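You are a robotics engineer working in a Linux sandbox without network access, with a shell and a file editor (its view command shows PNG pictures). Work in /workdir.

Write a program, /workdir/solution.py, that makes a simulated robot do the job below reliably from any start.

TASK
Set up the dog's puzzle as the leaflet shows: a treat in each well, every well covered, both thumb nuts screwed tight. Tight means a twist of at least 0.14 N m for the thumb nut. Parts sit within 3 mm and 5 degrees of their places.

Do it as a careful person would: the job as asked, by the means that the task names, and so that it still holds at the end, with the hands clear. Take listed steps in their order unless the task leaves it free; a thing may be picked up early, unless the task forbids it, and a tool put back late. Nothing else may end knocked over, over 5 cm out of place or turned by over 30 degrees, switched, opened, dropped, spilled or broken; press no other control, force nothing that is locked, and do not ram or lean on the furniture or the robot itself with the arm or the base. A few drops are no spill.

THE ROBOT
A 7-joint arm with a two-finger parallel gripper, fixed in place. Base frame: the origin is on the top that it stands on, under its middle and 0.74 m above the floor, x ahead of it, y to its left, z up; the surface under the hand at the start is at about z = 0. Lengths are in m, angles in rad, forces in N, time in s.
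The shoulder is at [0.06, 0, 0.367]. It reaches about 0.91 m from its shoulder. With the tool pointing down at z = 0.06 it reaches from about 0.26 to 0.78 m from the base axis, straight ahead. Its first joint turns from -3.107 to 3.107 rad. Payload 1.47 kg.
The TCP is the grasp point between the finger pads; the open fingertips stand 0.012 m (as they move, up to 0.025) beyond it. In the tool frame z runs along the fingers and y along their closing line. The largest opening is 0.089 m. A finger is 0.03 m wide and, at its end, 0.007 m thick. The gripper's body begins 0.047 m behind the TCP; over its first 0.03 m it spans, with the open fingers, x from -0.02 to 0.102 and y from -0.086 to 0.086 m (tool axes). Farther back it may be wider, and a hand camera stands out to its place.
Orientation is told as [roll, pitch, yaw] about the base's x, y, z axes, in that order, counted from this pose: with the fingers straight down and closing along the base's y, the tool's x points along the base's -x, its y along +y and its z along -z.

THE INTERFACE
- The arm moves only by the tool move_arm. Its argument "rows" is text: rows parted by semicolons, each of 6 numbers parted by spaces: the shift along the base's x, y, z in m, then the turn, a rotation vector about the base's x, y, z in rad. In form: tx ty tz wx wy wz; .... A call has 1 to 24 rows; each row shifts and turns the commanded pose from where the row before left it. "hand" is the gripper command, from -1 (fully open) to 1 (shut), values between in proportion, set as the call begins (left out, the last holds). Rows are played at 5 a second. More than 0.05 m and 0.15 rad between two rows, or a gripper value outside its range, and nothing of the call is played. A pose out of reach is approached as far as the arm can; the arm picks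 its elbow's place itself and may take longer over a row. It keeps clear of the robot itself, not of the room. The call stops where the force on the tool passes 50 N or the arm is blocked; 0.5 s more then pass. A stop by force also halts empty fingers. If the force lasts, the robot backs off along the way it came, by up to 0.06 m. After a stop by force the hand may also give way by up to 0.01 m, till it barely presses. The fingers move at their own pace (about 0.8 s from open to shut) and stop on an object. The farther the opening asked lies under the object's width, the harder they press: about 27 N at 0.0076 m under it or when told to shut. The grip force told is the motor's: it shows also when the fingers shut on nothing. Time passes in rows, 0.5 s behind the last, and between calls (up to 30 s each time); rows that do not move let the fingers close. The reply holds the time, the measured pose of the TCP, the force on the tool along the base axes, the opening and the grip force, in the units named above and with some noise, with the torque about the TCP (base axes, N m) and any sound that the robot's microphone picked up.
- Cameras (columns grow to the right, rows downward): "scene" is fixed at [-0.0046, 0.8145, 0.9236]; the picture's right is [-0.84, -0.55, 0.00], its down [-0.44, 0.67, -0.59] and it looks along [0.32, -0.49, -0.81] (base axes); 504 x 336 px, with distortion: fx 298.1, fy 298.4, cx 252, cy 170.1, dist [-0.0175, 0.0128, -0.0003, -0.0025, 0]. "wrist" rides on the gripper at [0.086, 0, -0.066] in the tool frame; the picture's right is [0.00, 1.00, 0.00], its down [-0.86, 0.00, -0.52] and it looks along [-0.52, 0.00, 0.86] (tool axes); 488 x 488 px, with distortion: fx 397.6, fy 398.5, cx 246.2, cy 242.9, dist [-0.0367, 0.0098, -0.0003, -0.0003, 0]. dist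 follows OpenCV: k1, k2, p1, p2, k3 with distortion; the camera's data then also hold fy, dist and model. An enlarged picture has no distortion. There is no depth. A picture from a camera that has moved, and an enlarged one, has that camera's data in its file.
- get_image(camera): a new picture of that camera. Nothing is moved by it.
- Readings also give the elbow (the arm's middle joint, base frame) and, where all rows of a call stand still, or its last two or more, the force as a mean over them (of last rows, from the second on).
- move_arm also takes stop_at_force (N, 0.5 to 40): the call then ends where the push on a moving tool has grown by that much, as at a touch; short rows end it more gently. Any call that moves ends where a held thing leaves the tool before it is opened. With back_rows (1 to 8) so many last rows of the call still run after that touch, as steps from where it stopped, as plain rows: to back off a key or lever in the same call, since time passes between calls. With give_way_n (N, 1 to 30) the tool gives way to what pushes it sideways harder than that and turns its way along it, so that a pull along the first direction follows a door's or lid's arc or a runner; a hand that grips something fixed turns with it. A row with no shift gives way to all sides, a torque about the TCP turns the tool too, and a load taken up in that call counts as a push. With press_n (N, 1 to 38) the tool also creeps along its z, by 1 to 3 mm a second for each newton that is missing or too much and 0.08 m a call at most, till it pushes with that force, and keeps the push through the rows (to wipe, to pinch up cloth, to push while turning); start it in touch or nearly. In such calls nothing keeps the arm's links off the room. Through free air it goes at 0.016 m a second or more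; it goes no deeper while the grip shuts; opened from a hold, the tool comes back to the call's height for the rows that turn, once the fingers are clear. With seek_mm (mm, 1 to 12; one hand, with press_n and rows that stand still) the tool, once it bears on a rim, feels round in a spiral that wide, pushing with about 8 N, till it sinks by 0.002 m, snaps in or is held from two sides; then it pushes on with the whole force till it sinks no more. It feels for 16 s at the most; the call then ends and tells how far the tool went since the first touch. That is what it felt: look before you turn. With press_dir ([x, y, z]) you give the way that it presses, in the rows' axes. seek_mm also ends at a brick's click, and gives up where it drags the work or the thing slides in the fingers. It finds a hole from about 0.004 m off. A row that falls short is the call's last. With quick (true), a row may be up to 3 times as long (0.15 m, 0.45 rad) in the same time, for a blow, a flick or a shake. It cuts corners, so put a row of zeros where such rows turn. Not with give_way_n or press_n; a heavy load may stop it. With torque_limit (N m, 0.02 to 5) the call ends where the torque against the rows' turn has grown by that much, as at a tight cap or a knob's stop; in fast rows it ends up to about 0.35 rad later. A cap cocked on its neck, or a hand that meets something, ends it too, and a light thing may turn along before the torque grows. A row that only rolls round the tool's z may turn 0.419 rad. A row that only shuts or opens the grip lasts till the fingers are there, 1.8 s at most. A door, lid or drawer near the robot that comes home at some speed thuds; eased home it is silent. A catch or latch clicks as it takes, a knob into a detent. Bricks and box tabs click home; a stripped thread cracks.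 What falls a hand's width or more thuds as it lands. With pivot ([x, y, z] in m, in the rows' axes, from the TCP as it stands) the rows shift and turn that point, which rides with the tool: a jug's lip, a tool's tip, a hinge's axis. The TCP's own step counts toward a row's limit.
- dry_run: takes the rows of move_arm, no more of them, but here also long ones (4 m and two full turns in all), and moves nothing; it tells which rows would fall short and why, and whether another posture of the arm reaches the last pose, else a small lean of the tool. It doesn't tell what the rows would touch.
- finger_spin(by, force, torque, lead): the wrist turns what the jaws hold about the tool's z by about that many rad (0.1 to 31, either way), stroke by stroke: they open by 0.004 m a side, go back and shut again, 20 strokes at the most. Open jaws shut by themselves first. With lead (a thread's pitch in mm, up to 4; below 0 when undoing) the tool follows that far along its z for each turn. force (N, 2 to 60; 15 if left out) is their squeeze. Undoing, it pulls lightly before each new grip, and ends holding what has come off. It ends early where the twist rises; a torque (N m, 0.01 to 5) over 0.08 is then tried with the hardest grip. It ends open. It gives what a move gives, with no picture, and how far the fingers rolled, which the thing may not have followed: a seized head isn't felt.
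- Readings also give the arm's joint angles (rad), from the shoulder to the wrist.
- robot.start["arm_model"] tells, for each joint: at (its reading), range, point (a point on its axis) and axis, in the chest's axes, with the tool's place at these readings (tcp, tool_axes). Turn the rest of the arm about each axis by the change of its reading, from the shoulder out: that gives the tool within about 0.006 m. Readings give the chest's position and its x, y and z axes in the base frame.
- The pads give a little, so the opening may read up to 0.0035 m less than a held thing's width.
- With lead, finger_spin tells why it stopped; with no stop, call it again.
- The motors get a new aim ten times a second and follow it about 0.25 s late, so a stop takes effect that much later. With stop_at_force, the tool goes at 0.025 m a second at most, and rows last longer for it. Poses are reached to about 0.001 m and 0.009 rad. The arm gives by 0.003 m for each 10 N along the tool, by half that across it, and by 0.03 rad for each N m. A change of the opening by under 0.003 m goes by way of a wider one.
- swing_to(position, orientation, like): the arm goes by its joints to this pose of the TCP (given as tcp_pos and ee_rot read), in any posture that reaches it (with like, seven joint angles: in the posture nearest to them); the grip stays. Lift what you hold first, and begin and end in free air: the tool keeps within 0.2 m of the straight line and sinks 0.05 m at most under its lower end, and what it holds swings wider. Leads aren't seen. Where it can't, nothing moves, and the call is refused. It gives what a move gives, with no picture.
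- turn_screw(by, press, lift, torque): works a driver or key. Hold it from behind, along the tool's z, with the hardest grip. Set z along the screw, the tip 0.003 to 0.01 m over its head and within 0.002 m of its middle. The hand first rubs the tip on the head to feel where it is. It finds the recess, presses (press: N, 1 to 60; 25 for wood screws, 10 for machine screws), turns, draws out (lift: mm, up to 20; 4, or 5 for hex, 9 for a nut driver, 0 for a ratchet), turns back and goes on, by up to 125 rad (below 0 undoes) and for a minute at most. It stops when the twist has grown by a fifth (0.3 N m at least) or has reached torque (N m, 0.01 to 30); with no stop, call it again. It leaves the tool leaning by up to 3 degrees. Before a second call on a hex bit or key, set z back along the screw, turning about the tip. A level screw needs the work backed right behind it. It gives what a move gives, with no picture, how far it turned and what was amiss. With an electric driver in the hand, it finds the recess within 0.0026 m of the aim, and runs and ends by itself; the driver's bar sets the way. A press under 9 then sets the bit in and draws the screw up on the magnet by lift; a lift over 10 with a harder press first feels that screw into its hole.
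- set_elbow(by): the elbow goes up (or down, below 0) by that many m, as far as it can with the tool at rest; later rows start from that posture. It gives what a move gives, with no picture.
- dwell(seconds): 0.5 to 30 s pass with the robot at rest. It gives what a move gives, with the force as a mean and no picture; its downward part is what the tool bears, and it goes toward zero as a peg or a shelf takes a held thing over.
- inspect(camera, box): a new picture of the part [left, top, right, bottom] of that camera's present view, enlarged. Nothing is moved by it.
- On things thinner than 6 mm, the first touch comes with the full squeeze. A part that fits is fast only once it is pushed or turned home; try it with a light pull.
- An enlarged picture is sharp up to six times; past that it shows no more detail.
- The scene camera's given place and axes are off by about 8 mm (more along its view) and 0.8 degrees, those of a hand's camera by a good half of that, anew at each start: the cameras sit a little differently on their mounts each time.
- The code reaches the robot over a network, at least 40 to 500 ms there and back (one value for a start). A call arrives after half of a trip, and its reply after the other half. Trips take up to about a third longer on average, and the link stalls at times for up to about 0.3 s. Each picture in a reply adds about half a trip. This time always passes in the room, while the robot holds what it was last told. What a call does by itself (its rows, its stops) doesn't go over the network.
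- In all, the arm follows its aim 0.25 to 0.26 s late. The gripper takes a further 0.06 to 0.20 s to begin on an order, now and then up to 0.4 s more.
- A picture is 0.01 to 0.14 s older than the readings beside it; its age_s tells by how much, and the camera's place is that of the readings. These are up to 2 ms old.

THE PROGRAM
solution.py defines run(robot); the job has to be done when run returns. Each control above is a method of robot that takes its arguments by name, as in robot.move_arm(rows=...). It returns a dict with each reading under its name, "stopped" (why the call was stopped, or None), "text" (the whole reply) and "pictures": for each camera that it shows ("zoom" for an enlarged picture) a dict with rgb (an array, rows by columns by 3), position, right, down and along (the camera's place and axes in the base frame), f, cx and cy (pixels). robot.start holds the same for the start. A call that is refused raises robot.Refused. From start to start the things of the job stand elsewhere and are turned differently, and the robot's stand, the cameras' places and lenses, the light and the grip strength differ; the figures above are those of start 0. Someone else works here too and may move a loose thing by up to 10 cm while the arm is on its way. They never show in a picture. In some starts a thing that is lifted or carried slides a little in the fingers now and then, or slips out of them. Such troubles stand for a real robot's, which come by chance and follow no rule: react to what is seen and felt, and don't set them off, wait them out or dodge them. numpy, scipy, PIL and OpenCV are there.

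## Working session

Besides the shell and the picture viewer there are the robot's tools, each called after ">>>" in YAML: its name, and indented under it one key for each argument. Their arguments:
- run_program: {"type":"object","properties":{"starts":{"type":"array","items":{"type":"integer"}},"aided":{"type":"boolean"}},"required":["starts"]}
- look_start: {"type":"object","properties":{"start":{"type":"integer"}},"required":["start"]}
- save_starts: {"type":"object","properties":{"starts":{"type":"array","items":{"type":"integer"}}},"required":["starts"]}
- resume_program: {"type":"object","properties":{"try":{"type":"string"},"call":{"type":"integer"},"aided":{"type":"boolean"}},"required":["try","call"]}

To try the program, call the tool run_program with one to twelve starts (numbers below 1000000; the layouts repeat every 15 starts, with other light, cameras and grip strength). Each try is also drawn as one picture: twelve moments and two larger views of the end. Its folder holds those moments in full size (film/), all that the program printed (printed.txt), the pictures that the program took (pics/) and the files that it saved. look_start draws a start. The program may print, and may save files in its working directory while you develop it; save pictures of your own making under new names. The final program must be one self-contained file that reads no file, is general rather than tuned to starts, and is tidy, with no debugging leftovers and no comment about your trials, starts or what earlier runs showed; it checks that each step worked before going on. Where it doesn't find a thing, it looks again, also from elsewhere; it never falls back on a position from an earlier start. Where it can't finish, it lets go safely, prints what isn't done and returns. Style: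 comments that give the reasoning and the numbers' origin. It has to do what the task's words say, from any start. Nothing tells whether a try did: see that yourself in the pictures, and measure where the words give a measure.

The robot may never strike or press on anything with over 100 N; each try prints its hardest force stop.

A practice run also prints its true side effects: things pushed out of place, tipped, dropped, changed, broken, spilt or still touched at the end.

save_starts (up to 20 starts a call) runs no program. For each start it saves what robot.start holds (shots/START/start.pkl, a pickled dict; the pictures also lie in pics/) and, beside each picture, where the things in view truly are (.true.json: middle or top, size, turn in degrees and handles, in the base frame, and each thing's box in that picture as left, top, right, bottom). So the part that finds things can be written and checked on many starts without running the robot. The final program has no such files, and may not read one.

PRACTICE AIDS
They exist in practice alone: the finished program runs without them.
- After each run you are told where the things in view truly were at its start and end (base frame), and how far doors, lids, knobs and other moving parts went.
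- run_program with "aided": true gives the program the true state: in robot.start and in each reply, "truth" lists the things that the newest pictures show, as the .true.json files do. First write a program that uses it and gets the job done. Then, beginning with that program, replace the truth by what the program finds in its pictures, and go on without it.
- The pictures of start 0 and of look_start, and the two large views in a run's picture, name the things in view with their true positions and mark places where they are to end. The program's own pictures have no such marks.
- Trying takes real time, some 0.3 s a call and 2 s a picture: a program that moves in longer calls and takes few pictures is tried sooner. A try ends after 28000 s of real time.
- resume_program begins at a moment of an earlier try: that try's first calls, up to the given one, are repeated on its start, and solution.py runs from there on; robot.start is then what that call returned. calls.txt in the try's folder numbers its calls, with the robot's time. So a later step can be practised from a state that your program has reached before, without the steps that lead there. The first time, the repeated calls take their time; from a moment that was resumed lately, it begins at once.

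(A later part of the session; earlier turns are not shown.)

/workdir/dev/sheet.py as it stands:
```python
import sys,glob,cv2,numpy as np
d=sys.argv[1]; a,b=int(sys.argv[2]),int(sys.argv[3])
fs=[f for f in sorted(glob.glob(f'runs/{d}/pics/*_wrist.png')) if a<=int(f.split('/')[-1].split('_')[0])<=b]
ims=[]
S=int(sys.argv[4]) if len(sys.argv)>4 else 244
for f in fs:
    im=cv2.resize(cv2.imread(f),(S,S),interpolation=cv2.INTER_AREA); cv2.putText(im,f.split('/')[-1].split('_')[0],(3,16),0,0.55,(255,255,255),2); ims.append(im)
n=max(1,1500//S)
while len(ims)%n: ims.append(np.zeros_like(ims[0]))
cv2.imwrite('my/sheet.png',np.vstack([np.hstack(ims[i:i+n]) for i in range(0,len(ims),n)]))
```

```bash
cd /workdir && grep -n "finger_spin\|TIGHT\|torque" solution.py
```

```text
1655:TIGHT = 0.2  # N m: the task's 0.14, and twice the noise of the torque's reading
2150:        # Up to half a turn, finger_spin makes one stroke from where the hand is.
2191:            reply = arm.take(self.robot.finger_spin(by=angle, force=15, torque=TIGHT, lead=1000 * PITCH))
2202:        slot.tight = "rose to the torque" in (reply["stopped"] or "")
```

```bash
cd /workdir && python3 dev/sheet.py 070_start7013 140 210 300; sed -n 2140,2225p solution.py
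```

```text
        widest = 2.0 if polar[1] < FOLDED else 2.5  # an elbow that is aside shifts the last joint's range
        for swivel in np.arange(widest, -widest - 0.01, -0.1):  # clockwise from above, as a nut is screwed on
            tool = from_polar([*polar[:3], swivel, 0, 0])
            if obstacles.clearance(tool, hand) > 0.002:
                runs[-1].append(tool)
            else:
                runs.append([])
        run = max(runs, key=len)
        if len(run) < 6:
            raise Setback(f"there is no room to turn the {slot.name}")
        # Up to half a turn, finger_spin makes one stroke from where the hand is.
        run = run[max(0, len(run) - 29) // 2:][:29]
        return inverse(scene.board) @ run[0], 0.1 * (len(run) - 1)

    def catch_thread(self, slot, turn):
        """Turns the held nut on its stud under a light push; tells whether it then resists a light pull."""
        arm, stud = self.arm, self.scene.board @ slot.pose
        arm.rub([stud @ pose(yaw=-angle) @ inverse(stud) @ arm.aim for angle in np.linspace(0, turn, 14)])
        self.check_hold()
        return arm.touch(raised(arm.aim, 0.004), 2.0)

    def put_nut(self, slot):
        """Sets a nut on its stud and screws it on; it is not let go of before the thread holds it."""
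        scene = self.scene
        start, turn = self.stroke(slot)
        target = pose(slot.pose[:3, 3], yaw_of(start @ scene.held.pose))
        for _ in range(3):
            _, tool = self.bring(slot, STUD_TOP - STUD_SHOULDER + 0.003, [target])
            if abs(scene.held.pose[0, 3]) > 0.0015:
                raise Setback("the thumb nut is off the axis that the hand turns about")
            height = self.lower(tool)
            if self.catch_thread(slot, turn / 2):
                slot.lying, scene.held = raised(slot.pose, height - PITCH * turn / (4 * np.pi)), None
                self.screw(slot, turn / 2)
                return
        raise Setback(f"the {slot.name} does not catch its thread")

    def screw(self, slot, begun=0.0):
        """Turns a nut stroke by stroke till its twist has risen; the hand may have begun the first by so much."""
        arm, scene = self.arm, self.scene
        start, turn = self.stroke(slot)
        height = slot.lying[2, 3] - STUD_SHOULDER
        if not begun:
            tool = raised(scene.board @ start, height)
            if not arm.travel(stand_off(tool), scene.obstacles(slot), scene.hand(NUT_GAP), [tool], NUT_GAP, True):
                raise Setback(f"the {slot.name} cannot be reached")
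            if arm.touch(tool, step=0.004):
                arm.line(stand_off(tool))
                raise Setback(f"the fingers met something over the {slot.name}")
        # The thread is good for six turns; eight are allowed.
        for angle in [max(0.1, turn - begun)] + [turn] * int(16 * np.pi / turn):
            reply = arm.take(self.robot.finger_spin(by=angle, force=15, torque=TIGHT, lead=1000 * PITCH))
            height = max(0, height - PITCH * reply["fingers rolled"] / (2 * np.pi))
            slot.lying = raised(slot.pose, height)
            if arm.aside:  # the elbow creeps up during a stroke
                arm.lower_elbow()
            if reply["stopped"] or arm.gap < NUT_GAP - 0.01:
                break
            dragged = apart(arm.tool, scene.board @ start) > 0.0025
            arm.follow(polar_path([arm.polar, to_polar(raised(scene.board @ start, height))]))
            if dragged and scene.track_board(scene.picture()):  # a stroke off the axis drags the board
                arm.line(raised(scene.board @ start, height))
        slot.tight = "rose to the torque" in (reply["stopped"] or "")
        self.let_go(NUT_GAP)

    def check(self, slot):
        """Looks at a part that has been put on the board, and sets it right if need be."""
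        scene = self.scene
        sides = [0.0, 1.3, -1.3]
        for _ in range(8):
            view = scene.picture()
            if not scene.track_board(view):
                scene.follow_board()
            elif scene.measure_fitted(slot, view):
                if in_place(slot) and (slot.kind is not NUT or slot.tight):
                    slot.done = True
                    return
                {TREAT: self.centre, NUT: self.screw}.get(slot.kind, self.push)(slot)
                continue
            if not sides:
                scene.loose.append(Thing(slot.kind, scene.board @ slot.lying, fallen=True))
                slot.lying = None
                raise Setback(f"the {slot.name} is not where it was put")
            scene.look_at(moved(scene.board, slot.lying[:3, 3]), 0.2, sides.pop(0), 0.45)
        raise Setback(f"the {slot.name} does not come to its place")
```

View /workdir/my/sheet.png

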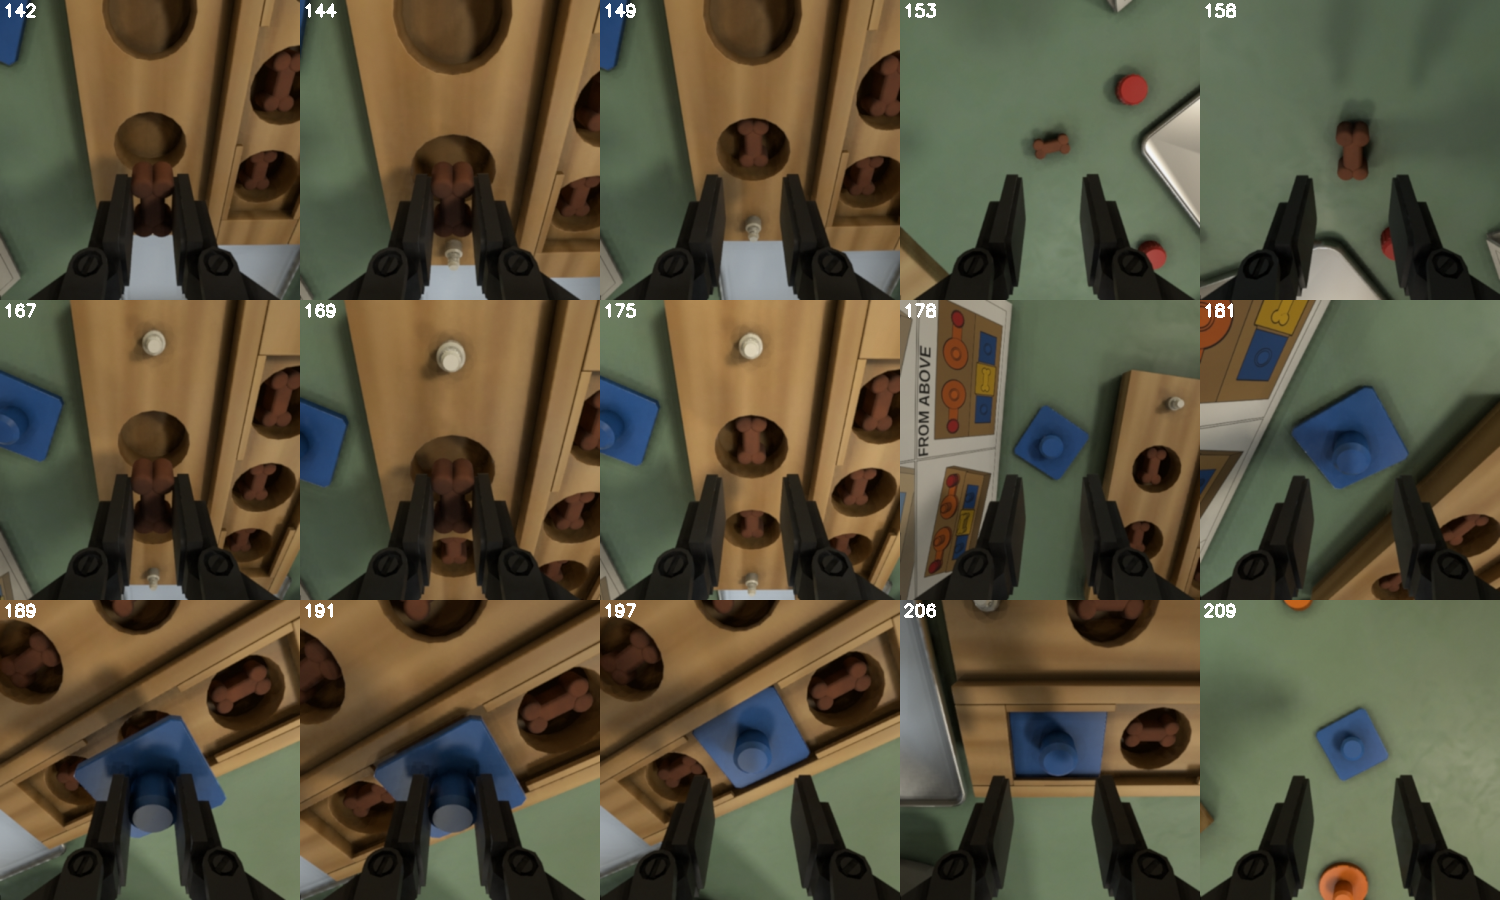

